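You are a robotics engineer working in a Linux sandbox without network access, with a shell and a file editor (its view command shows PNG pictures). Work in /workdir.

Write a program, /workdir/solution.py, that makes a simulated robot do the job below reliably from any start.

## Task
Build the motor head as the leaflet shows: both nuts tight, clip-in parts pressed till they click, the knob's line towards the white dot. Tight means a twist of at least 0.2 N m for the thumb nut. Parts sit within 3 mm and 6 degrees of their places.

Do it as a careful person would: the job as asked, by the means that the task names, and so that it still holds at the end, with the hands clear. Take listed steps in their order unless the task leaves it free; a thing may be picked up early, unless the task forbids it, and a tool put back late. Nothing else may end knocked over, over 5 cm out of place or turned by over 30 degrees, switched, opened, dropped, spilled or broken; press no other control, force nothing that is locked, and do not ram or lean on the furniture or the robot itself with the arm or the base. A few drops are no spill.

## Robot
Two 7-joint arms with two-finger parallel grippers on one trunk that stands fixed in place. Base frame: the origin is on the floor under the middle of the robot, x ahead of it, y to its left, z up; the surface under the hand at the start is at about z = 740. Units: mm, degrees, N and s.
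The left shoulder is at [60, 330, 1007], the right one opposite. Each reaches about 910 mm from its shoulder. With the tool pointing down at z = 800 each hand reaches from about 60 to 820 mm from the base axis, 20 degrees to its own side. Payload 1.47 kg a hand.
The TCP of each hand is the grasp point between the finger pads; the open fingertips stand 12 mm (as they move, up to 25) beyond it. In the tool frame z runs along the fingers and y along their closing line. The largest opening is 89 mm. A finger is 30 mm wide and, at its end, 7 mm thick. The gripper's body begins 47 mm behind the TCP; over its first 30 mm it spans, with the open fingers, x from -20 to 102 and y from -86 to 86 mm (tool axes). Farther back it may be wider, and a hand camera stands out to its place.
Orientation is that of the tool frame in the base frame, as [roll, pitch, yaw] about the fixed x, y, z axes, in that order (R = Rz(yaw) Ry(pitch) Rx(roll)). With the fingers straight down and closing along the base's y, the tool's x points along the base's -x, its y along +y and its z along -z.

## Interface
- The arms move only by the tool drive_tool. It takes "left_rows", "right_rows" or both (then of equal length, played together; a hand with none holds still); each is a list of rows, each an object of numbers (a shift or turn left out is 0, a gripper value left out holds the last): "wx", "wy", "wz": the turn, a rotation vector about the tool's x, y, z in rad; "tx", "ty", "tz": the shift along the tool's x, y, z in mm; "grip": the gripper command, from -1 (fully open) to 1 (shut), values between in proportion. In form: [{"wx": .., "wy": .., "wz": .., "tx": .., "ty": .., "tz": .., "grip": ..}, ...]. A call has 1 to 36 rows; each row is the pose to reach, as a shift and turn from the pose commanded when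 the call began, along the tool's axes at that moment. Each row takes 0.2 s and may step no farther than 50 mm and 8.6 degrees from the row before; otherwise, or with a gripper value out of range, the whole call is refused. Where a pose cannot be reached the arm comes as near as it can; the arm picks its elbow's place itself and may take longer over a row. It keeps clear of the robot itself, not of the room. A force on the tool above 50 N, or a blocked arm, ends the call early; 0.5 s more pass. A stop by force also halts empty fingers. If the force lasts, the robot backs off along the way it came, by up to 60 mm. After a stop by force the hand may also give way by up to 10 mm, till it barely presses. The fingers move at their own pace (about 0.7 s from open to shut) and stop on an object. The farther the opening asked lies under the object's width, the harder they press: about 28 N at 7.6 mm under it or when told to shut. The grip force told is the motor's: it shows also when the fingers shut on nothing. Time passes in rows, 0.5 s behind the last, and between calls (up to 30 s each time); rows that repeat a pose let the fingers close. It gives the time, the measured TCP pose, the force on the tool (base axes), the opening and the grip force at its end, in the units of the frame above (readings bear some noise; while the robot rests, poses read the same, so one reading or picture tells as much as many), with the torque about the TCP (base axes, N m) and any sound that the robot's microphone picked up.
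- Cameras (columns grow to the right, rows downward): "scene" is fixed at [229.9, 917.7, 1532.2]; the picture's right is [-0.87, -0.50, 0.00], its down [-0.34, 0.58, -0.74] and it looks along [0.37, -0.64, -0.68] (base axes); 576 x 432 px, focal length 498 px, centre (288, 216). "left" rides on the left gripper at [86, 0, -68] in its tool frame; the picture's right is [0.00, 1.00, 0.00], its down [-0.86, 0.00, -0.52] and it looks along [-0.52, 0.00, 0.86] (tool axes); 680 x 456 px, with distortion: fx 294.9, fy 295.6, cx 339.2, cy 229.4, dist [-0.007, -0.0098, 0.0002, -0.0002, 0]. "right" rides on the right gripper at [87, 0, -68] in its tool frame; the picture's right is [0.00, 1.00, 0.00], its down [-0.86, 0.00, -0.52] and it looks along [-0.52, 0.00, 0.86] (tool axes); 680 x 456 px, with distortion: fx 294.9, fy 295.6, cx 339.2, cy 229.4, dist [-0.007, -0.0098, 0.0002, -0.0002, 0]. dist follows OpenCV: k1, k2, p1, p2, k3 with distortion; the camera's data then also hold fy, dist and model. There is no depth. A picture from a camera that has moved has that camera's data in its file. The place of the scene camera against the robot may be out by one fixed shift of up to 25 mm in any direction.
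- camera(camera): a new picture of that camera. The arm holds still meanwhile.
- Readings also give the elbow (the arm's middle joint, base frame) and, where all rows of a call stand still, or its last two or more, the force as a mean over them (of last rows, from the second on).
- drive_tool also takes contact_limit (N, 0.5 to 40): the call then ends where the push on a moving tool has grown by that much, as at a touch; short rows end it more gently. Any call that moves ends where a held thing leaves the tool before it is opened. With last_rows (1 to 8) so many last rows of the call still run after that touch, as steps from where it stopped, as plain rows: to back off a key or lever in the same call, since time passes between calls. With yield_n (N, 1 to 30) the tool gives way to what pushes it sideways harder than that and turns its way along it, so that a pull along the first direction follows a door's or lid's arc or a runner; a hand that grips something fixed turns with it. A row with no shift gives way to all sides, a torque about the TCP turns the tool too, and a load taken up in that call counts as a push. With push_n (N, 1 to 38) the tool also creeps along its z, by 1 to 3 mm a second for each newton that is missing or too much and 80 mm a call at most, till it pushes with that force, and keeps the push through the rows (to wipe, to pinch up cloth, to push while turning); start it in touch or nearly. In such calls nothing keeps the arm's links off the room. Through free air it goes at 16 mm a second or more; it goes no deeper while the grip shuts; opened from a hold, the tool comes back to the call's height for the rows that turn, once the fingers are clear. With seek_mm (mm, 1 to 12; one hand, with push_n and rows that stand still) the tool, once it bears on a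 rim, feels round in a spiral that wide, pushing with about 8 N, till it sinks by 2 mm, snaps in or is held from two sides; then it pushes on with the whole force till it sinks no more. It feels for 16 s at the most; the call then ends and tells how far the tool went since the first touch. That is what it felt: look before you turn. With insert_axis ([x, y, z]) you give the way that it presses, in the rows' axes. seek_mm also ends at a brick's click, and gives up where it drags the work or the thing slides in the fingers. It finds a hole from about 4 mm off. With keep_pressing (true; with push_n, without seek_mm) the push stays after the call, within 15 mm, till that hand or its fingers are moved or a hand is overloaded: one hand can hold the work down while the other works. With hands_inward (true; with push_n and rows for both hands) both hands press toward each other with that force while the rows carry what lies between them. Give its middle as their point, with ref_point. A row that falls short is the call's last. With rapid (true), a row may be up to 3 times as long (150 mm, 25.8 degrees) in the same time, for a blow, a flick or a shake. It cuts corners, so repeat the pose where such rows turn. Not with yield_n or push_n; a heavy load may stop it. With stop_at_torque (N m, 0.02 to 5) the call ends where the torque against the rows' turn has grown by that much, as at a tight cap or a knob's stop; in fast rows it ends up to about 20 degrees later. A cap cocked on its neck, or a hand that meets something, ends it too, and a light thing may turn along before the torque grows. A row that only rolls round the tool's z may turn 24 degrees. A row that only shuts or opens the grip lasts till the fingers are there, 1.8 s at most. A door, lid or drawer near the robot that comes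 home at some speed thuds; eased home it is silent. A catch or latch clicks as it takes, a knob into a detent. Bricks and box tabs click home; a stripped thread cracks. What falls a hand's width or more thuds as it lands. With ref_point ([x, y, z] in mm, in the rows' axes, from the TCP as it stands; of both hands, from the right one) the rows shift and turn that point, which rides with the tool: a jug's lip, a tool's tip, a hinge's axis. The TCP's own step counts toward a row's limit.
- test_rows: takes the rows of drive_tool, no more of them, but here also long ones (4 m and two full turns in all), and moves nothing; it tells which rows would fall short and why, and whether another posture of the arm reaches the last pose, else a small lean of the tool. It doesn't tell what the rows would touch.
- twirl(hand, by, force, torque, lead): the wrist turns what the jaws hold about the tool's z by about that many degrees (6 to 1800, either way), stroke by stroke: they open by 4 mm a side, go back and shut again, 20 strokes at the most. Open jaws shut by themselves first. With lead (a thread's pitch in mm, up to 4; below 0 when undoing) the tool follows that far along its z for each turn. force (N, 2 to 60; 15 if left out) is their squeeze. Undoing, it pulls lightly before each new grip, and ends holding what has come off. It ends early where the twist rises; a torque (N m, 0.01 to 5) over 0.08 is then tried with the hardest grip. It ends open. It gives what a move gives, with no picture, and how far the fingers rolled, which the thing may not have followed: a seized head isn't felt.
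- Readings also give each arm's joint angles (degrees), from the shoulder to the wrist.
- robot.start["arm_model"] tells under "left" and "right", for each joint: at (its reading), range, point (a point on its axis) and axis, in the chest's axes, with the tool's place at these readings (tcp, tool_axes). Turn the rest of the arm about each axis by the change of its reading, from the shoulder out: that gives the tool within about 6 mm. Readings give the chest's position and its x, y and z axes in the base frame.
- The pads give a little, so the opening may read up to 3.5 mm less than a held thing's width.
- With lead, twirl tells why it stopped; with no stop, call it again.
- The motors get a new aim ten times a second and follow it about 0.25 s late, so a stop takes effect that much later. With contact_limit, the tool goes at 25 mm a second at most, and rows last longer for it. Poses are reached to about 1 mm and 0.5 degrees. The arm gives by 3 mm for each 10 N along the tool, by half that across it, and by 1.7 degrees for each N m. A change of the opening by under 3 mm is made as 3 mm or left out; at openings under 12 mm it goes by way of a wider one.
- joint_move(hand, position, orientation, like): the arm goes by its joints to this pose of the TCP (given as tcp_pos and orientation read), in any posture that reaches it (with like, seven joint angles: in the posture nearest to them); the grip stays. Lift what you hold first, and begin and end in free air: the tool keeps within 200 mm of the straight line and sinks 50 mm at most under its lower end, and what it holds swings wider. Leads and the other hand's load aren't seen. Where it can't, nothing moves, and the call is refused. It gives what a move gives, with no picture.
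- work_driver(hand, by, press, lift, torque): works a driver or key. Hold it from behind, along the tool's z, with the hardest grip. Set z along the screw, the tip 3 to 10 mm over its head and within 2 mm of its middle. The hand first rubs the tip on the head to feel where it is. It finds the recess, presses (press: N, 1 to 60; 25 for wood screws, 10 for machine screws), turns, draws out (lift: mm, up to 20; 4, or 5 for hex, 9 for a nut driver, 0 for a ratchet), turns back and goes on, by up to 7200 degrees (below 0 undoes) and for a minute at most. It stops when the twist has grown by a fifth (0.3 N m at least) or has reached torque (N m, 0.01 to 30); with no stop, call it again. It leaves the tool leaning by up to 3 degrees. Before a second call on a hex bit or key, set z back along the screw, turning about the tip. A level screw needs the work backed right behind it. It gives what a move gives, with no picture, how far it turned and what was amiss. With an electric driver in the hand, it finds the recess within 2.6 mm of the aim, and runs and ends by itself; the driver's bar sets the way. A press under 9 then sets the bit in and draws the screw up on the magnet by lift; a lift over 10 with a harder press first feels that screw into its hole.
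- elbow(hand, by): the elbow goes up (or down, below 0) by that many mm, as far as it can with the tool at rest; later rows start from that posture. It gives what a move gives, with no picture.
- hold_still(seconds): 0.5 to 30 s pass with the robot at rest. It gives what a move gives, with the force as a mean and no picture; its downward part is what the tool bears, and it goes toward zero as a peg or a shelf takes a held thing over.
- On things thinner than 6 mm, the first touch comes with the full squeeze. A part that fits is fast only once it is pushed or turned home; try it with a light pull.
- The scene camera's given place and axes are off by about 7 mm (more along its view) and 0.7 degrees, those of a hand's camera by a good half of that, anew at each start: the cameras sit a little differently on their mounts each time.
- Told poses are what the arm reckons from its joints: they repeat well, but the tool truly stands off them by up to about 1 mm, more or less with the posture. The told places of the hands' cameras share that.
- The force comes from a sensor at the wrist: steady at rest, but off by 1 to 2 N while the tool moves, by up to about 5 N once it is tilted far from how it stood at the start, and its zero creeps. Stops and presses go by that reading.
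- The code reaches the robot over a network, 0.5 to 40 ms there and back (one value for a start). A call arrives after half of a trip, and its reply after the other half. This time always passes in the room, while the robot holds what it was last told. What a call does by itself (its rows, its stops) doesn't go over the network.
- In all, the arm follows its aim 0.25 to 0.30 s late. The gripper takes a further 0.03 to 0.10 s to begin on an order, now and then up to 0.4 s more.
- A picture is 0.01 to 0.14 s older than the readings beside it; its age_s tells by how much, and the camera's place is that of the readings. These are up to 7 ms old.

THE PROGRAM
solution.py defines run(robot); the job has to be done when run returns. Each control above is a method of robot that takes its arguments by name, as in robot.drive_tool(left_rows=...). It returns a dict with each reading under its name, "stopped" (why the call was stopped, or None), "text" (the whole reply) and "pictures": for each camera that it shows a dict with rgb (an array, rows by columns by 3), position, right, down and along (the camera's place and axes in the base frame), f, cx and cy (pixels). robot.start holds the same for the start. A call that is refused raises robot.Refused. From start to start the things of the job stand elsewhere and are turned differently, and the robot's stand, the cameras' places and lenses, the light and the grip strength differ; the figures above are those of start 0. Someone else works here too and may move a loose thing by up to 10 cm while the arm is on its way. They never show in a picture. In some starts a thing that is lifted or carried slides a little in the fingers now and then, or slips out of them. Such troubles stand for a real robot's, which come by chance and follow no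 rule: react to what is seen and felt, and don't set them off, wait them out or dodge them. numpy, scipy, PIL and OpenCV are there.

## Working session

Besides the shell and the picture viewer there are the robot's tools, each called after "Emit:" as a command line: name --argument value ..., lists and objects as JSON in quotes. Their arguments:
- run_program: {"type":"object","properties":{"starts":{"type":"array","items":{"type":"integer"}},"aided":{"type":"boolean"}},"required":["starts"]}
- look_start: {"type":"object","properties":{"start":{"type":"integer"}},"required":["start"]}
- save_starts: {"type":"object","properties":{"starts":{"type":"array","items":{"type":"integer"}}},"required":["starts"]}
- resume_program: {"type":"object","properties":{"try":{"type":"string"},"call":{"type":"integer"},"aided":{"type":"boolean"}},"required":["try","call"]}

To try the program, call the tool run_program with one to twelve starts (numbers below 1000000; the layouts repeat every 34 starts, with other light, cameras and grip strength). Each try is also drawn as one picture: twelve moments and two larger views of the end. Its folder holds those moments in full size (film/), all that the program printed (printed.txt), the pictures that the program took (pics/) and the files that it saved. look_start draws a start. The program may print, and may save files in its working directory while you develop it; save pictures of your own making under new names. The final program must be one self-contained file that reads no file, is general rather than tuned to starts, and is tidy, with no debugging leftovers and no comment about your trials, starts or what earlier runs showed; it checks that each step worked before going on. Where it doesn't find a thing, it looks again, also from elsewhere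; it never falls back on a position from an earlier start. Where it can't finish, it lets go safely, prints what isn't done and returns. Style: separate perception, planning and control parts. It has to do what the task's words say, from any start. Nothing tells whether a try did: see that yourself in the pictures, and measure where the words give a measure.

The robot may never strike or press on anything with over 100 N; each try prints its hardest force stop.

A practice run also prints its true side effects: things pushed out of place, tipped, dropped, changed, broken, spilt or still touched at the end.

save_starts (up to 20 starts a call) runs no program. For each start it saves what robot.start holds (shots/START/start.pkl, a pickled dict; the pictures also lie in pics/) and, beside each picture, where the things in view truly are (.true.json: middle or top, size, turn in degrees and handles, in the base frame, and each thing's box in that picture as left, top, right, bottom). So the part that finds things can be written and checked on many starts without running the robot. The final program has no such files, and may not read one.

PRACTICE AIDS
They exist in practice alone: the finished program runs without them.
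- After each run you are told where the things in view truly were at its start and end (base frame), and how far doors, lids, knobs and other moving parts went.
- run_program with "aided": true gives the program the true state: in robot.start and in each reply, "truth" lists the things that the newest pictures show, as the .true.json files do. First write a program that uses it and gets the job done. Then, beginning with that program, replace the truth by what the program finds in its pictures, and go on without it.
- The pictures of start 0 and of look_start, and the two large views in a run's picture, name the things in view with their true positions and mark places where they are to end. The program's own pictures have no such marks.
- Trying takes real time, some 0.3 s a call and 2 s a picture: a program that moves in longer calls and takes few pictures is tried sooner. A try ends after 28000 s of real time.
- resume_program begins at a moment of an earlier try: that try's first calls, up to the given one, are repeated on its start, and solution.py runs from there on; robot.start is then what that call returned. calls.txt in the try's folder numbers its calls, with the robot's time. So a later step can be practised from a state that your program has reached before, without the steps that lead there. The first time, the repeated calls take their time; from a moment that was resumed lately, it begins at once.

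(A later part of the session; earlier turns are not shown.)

View /workdir/v/b.png

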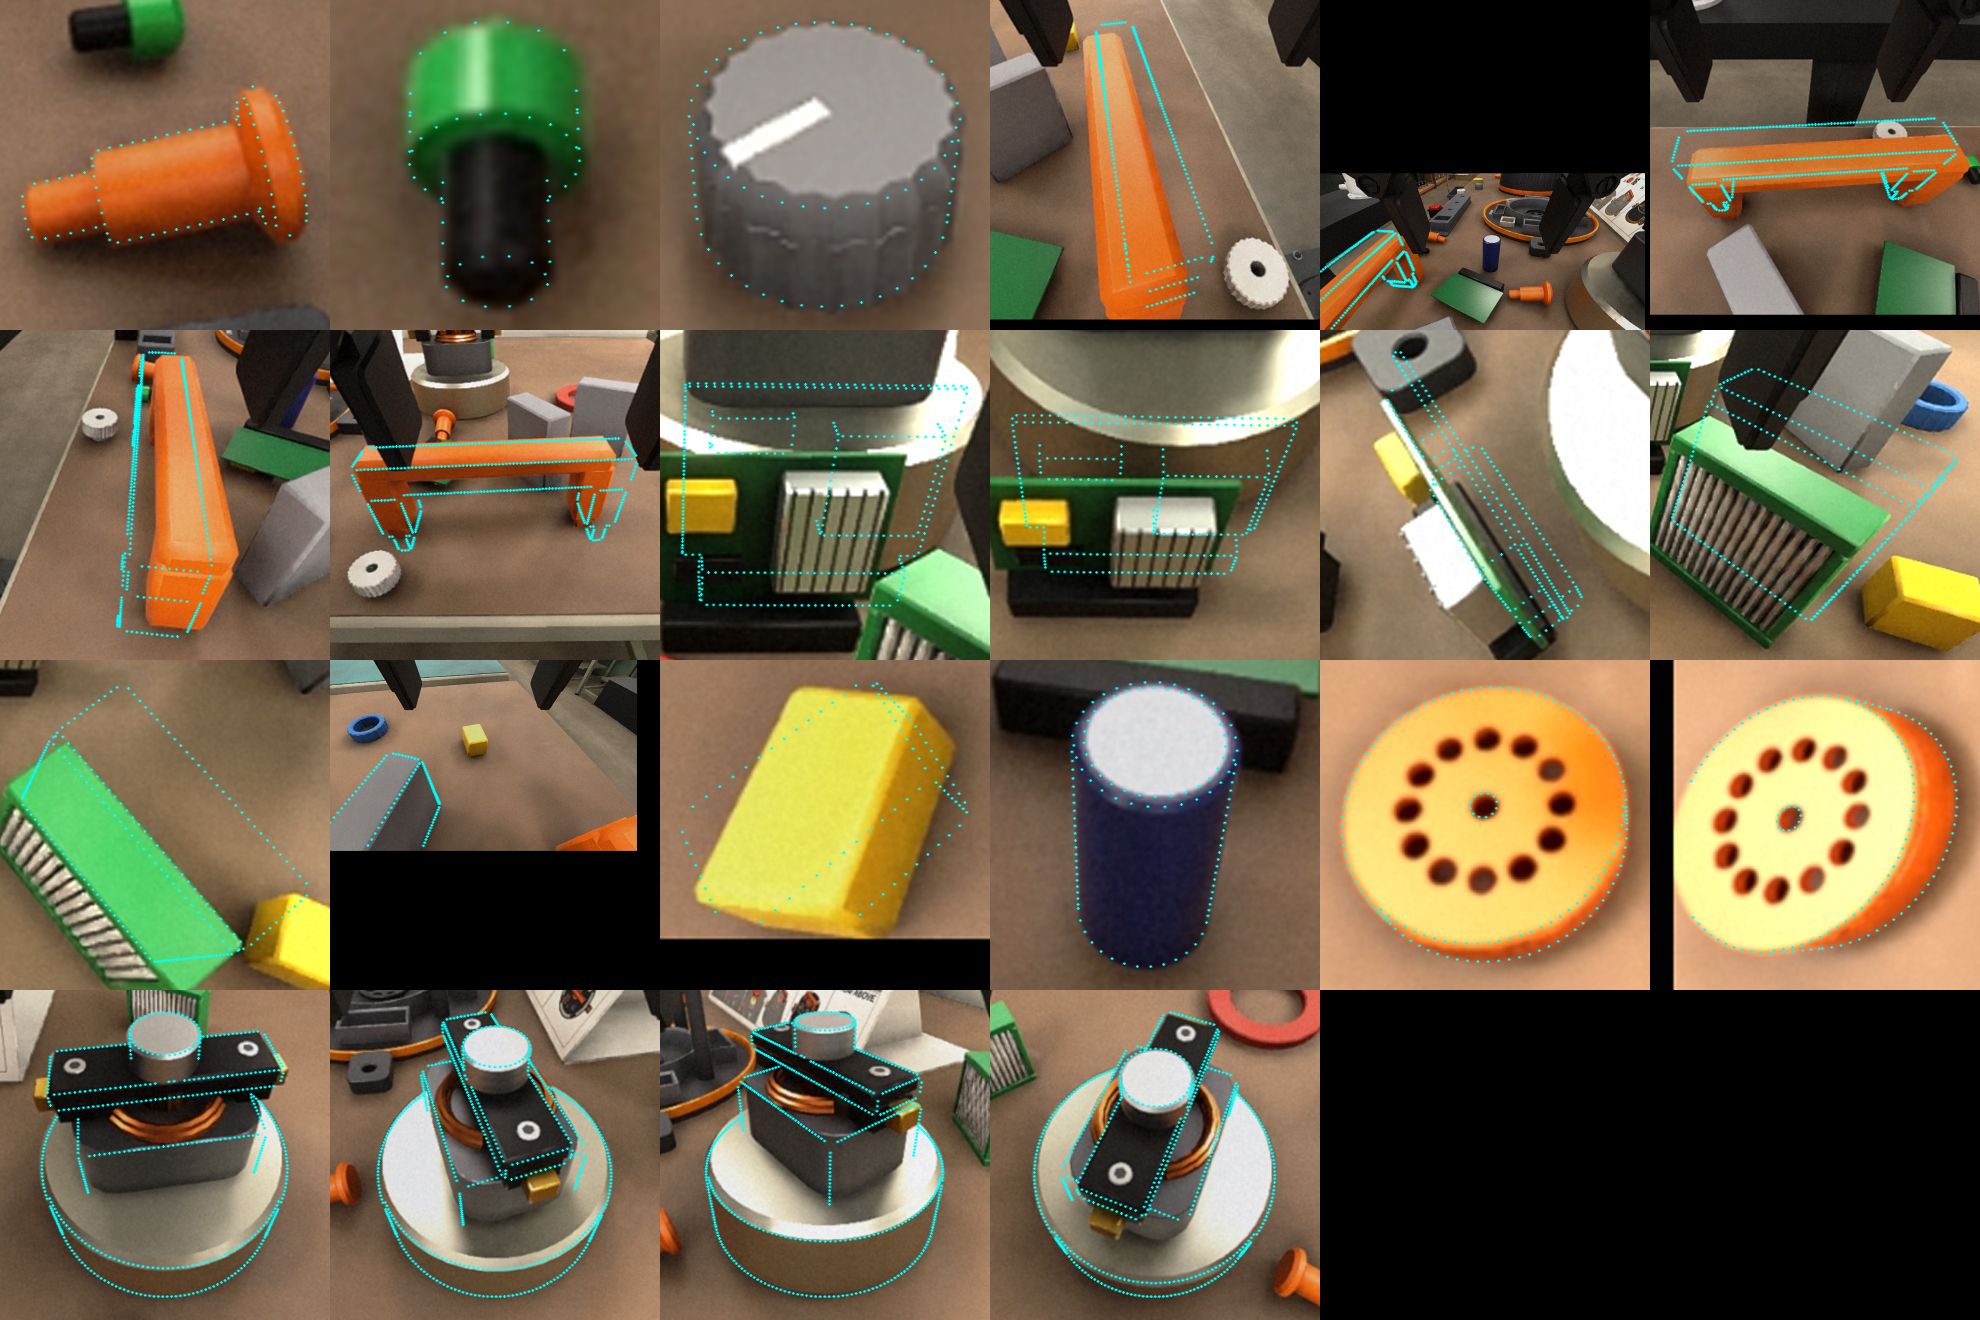

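View /workdir/v/a.png

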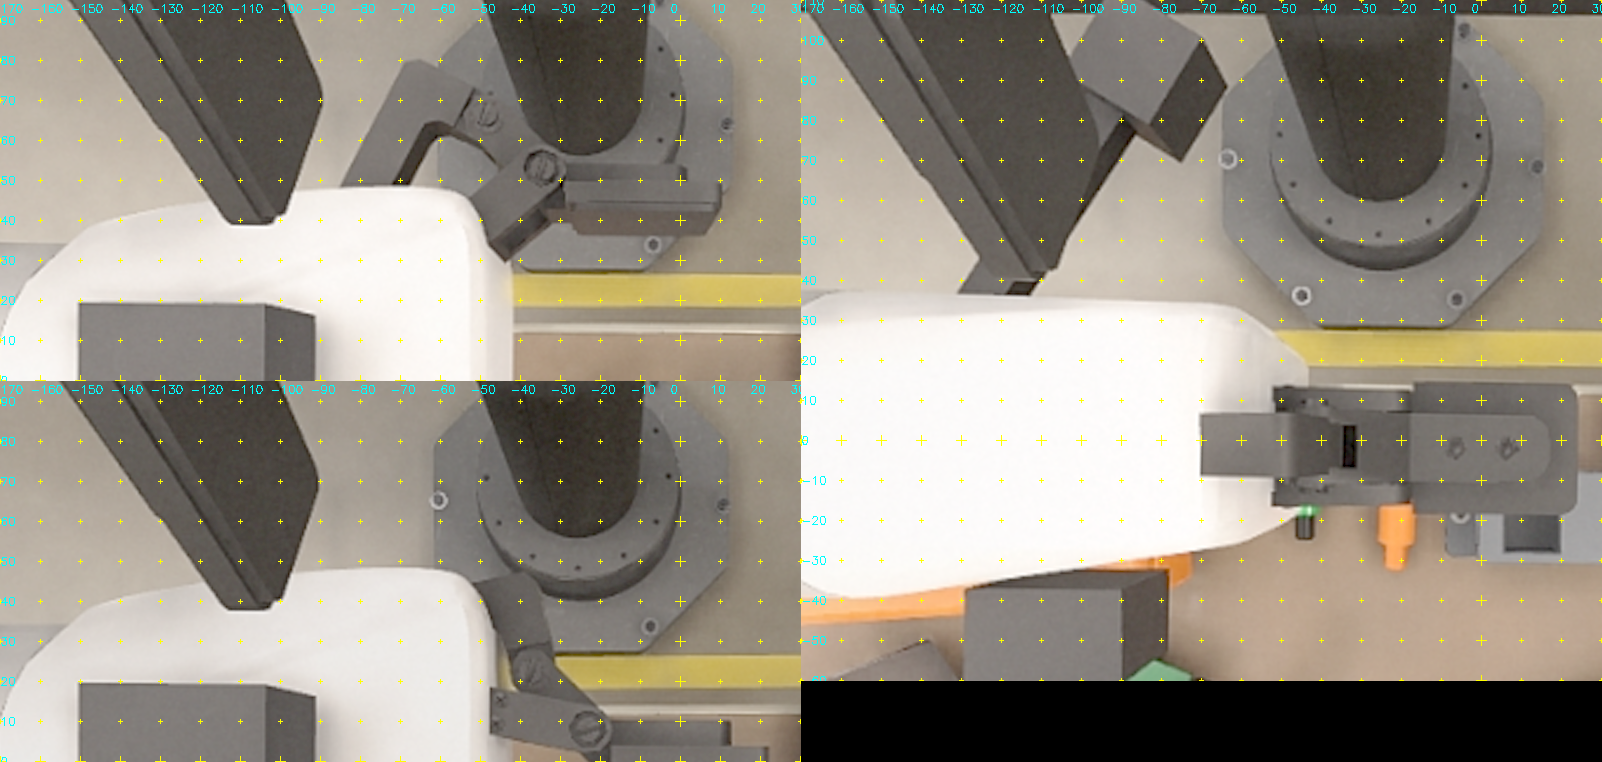

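```bash
cd /workdir && ls && cat base.py && cat util.py
```

```text
base.py
cal.pkl
kin.py
meas.py
mfit.py
pics
runs
shots
solution.py
src
start0
sweep.py
util.py
v
import numpy as np, cv2, pickle, time
from scipy.spatial.transform import Rotation as Rot
np.set_printoptions(precision=2,suppress=True,linewidth=160)
DOWN=np.diag([-1.,1,-1])
def Rz(a): return Rot.from_euler('z',a,degrees=True).as_matrix()
def Ry(a): return Rot.from_euler('y',a,degrees=True).as_matrix()
def Rx(a): return Rot.from_euler('x',a,degrees=True).as_matrix()
class X:
    def __init__(s,robot):
        s.r=robot; s.last=dict(robot.start); s.n=0
    def upd(s,o):
        s.last.update(o); return o
    def pose(s,h):
        return np.array(s.last[h+'_tcp_pos'],float),Rot.from_euler('xyz',s.last[h+'_orientation'],degrees=True).as_matrix()
    def go(s,h,p,R=None,grip=None,step=40,rs=8,hold=1,**kw):
        for _ in range(5):
            p0,R0=s.pose(h)
            if R is None: R=R0
            d=R0.T@(np.array(p,float)-p0); w=Rot.from_matrix(R0.T@R).as_rotvec()
            n=int(max(1,np.ceil(np.linalg.norm(d)/step),np.ceil(np.degrees(np.linalg.norm(w))/rs)))
            m=min(n,36-hold)
            rows=[]
            for i in list(range(1,m+1))+[m]*hold:
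                r=dict(zip(('tx','ty','tz','wx','wy','wz'),map(float,list(d*i/n)+list(w*i/n))))
                if grip is not None: r['grip']=grip
                rows.append(r)
            o=s.upd(s.r.drive_tool(**{h+'_rows':rows},**kw))
            if m==n or o['stopped']: break
        p0,R0=s.pose(h)
        print('go',h,np.array(p,float),'err',p0-p,round(np.degrees(Rot.from_matrix(R0.T@R).magnitude()),2),o['stopped'],'F',o[h+'_ft_force'],'w',o[h+'_grip_width'],o.get(h+'_joint angles'))
        return o
    def shot(s,c,name):
        o=s.upd(s.r.camera(camera=c)); pic=o['pictures'][c]
        pic=dict(pic); pic['truth']=o.get('truth')
        if c!='scene': pic['tool']=s.pose(c)
        pickle.dump(pic,open(name+'.pkl','wb')); cv2.imwrite(name+'.png',pic['rgb'][...,::-1]); return o
    def campose(s,eye,along,down):
        a=np.array(along,float);a/=np.linalg.norm(a);d=np.array(down,float);d-=a*(a@d);d/=np.linalg.norm(d)
        C=np.stack([np.cross(d,a),d,a],1)
        T=np.array([[0,1,0],[-.857,0,-.516],[-.516,0,.857]]).T
        R=C@T.T
        R=Rot.from_matrix(R).as_matrix()
        return np.array(eye)-R@np.array([86.5,0,-68]),R
def vrot(axis,a):
    c,s=np.cos(a),np.sin(a);M=np.zeros(np.shape(a)+(3,3));i,j,k={'z':(0,1,2),'y':(2,0,1)}[axis]
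    M[...,i,i]=c;M[...,j,j]=c;M[...,j,i]=s;M[...,i,j]=-s;M[...,k,k]=1;return M
LIM=np.array([[-175,175],[-116,118],[-175,175],[-3,181],[-175,175],[-95,178],[-175,175.]])
def ik(h,p,R):
    sg=1 if h=='right' else -1;S=np.array([60,-330.*sg,1007]);a=np.array([52.5,0,293]);b=np.array([-77.5,0,342.5])
    q7=np.radians(np.arange(-172,173,2.));R6=R@np.diag([-1,-1,1.])@vrot('z',-q7)
    W=p-S-R6@np.array([-76,0,246.8]);d2=(W**2).sum(1);la,lb=np.linalg.norm(a),np.linalg.norm(b)
    with np.errstate(invalid='ignore'):
        q4=np.arccos((d2-la*la-lb*lb)/(2*la*lb))+np.arctan2(a[0],a[2])-np.arctan2(b[0],b[2])
        c=vrot('y',-q4)@a+b;v=np.einsum('nji,nj->ni',R6,W);out=[];el=[]
        for s6 in(1,-1):
            q6=np.arctan2(-v[:,0],v[:,2])+s6*np.arccos(c[:,2]/np.hypot(v[:,0],v[:,2]))
            R5=R6@vrot('y',-q6);w=np.einsum('nji,nj->ni',R5,W);q5=np.arctan2(c[:,1],c[:,0])-np.arctan2(w[:,1],w[:,0])
            R3=R5@vrot('z',-q5)@vrot('y',-q4)
            for s2 in(1,-1):
                q2=s2*np.arccos(np.clip(R3[:,2,2],-1,1));q1=np.arctan2(s2*R3[:,1,2],s2*R3[:,0,2]);q3=np.arctan2(s2*R3[:,2,1],-s2*R3[:,2,0])
                out.append(np.stack([sg*q1,q2,sg*q3,q4,sg*q5,q6,sg*q7],1));el.append(S+R3@a)
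    Q=(np.degrees(np.concatenate(out))+180)%360-180;E=np.concatenate(el)
    m=np.minimum(Q-LIM[:,0],LIM[:,1]-Q).min(1);ok=(m>3)&(Q[:,3]>32)
    Q,E,m=Q[ok],E[ok],m[ok]
    if not len(Q): return None
    cost=np.maximum(0,30-m)*3-(E[:,2]-1007)*.3+np.abs(Q[:,[0,2,4]]).sum(1)*.15
    return Q[cost.argmin()]
def jm(x,h,p,R):
    q=ik(h,np.array(p,float),R)
    if q is None: print('no ik',h,p); return None
    t=time.time()
    try: o=x.upd(x.r.joint_move(hand=h,position=[float(v) for v in p],orientation=Rot.from_matrix(R).as_euler('xyz',degrees=True).tolist(),like=q.tolist()))
    except x.r.Refused as e: print('refused',h,p,e); return None
    print('jm',h,np.round(p),'err',x.pose(h)[0]-p,o['stopped'],'q',q.round(),'dq',(np.array(o[h+'_joint angles'])-q).round(),'t',o['time'],round(time.time()-t,2))
    return o
def view(x,h,name,c,dist,tilt=0,az=0,roll=0,safe=None):
    al=Rz(az)@np.array([np.sin(np.radians(tilt)),0,-np.cos(np.radians(tilt))])
    dn=Rz(az)@np.array([np.cos(np.radians(tilt)),0,np.sin(np.radians(tilt))])
    dn=Rot.from_rotvec(al*np.radians(roll)).apply(dn)
    p,R=x.campose(np.array(c)-al*dist,al,dn)
    if ik(h,p,R) is None: print('no ik',name); return
    if safe and p[2]<safe:
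        up=np.array([p[0],p[1],safe])
        if jm(x,h,up,R) is None: return
        x.go(h,p,R,hold=2)
    elif jm(x,h,p,R) is None: return
    t=time.time();x.shot(h,name);print(name,'shot',round(time.time()-t,2))
    if safe and p[2]<safe: x.go(h,up,R)
import cv2,numpy as np,pickle,json,glob,os
def sheet(ims,cols,path,w=None):
    H=max(i.shape[0] for i in ims);W=max(i.shape[1] for i in ims)
    rows=(len(ims)+cols-1)//cols
    o=np.zeros((rows*H,cols*W,3),np.uint8)
    for k,i in enumerate(ims):
        o[k//cols*H:k//cols*H+i.shape[0],k%cols*W:k%cols*W+i.shape[1]]=i
    if w: o=cv2.resize(o,None,fx=w/o.shape[1],fy=w/o.shape[1],interpolation=cv2.INTER_AREA)
    cv2.imwrite(path,o)
def zoom(path,box,s,out):
    im=cv2.imread(path);x0,y0,x1,y1=box
    cv2.imwrite(out,cv2.resize(im[y0:y1,x0:x1],None,fx=s,fy=s,interpolation=cv2.INTER_CUBIC))
def views(run,fs,cols=2,s=1.5,out='v/a.png',flip=True):
    ims=[]
    for f in fs:
        im=cv2.imread(glob.glob(f'runs/{run}*/**/'+f+'.png',recursive=True)[0])
        if flip: im=im[::-1,::-1]
        ims.append(cv2.resize(im,None,fx=s,fy=s,interpolation=cv2.INTER_CUBIC))
    sheet(ims,cols,out)
```

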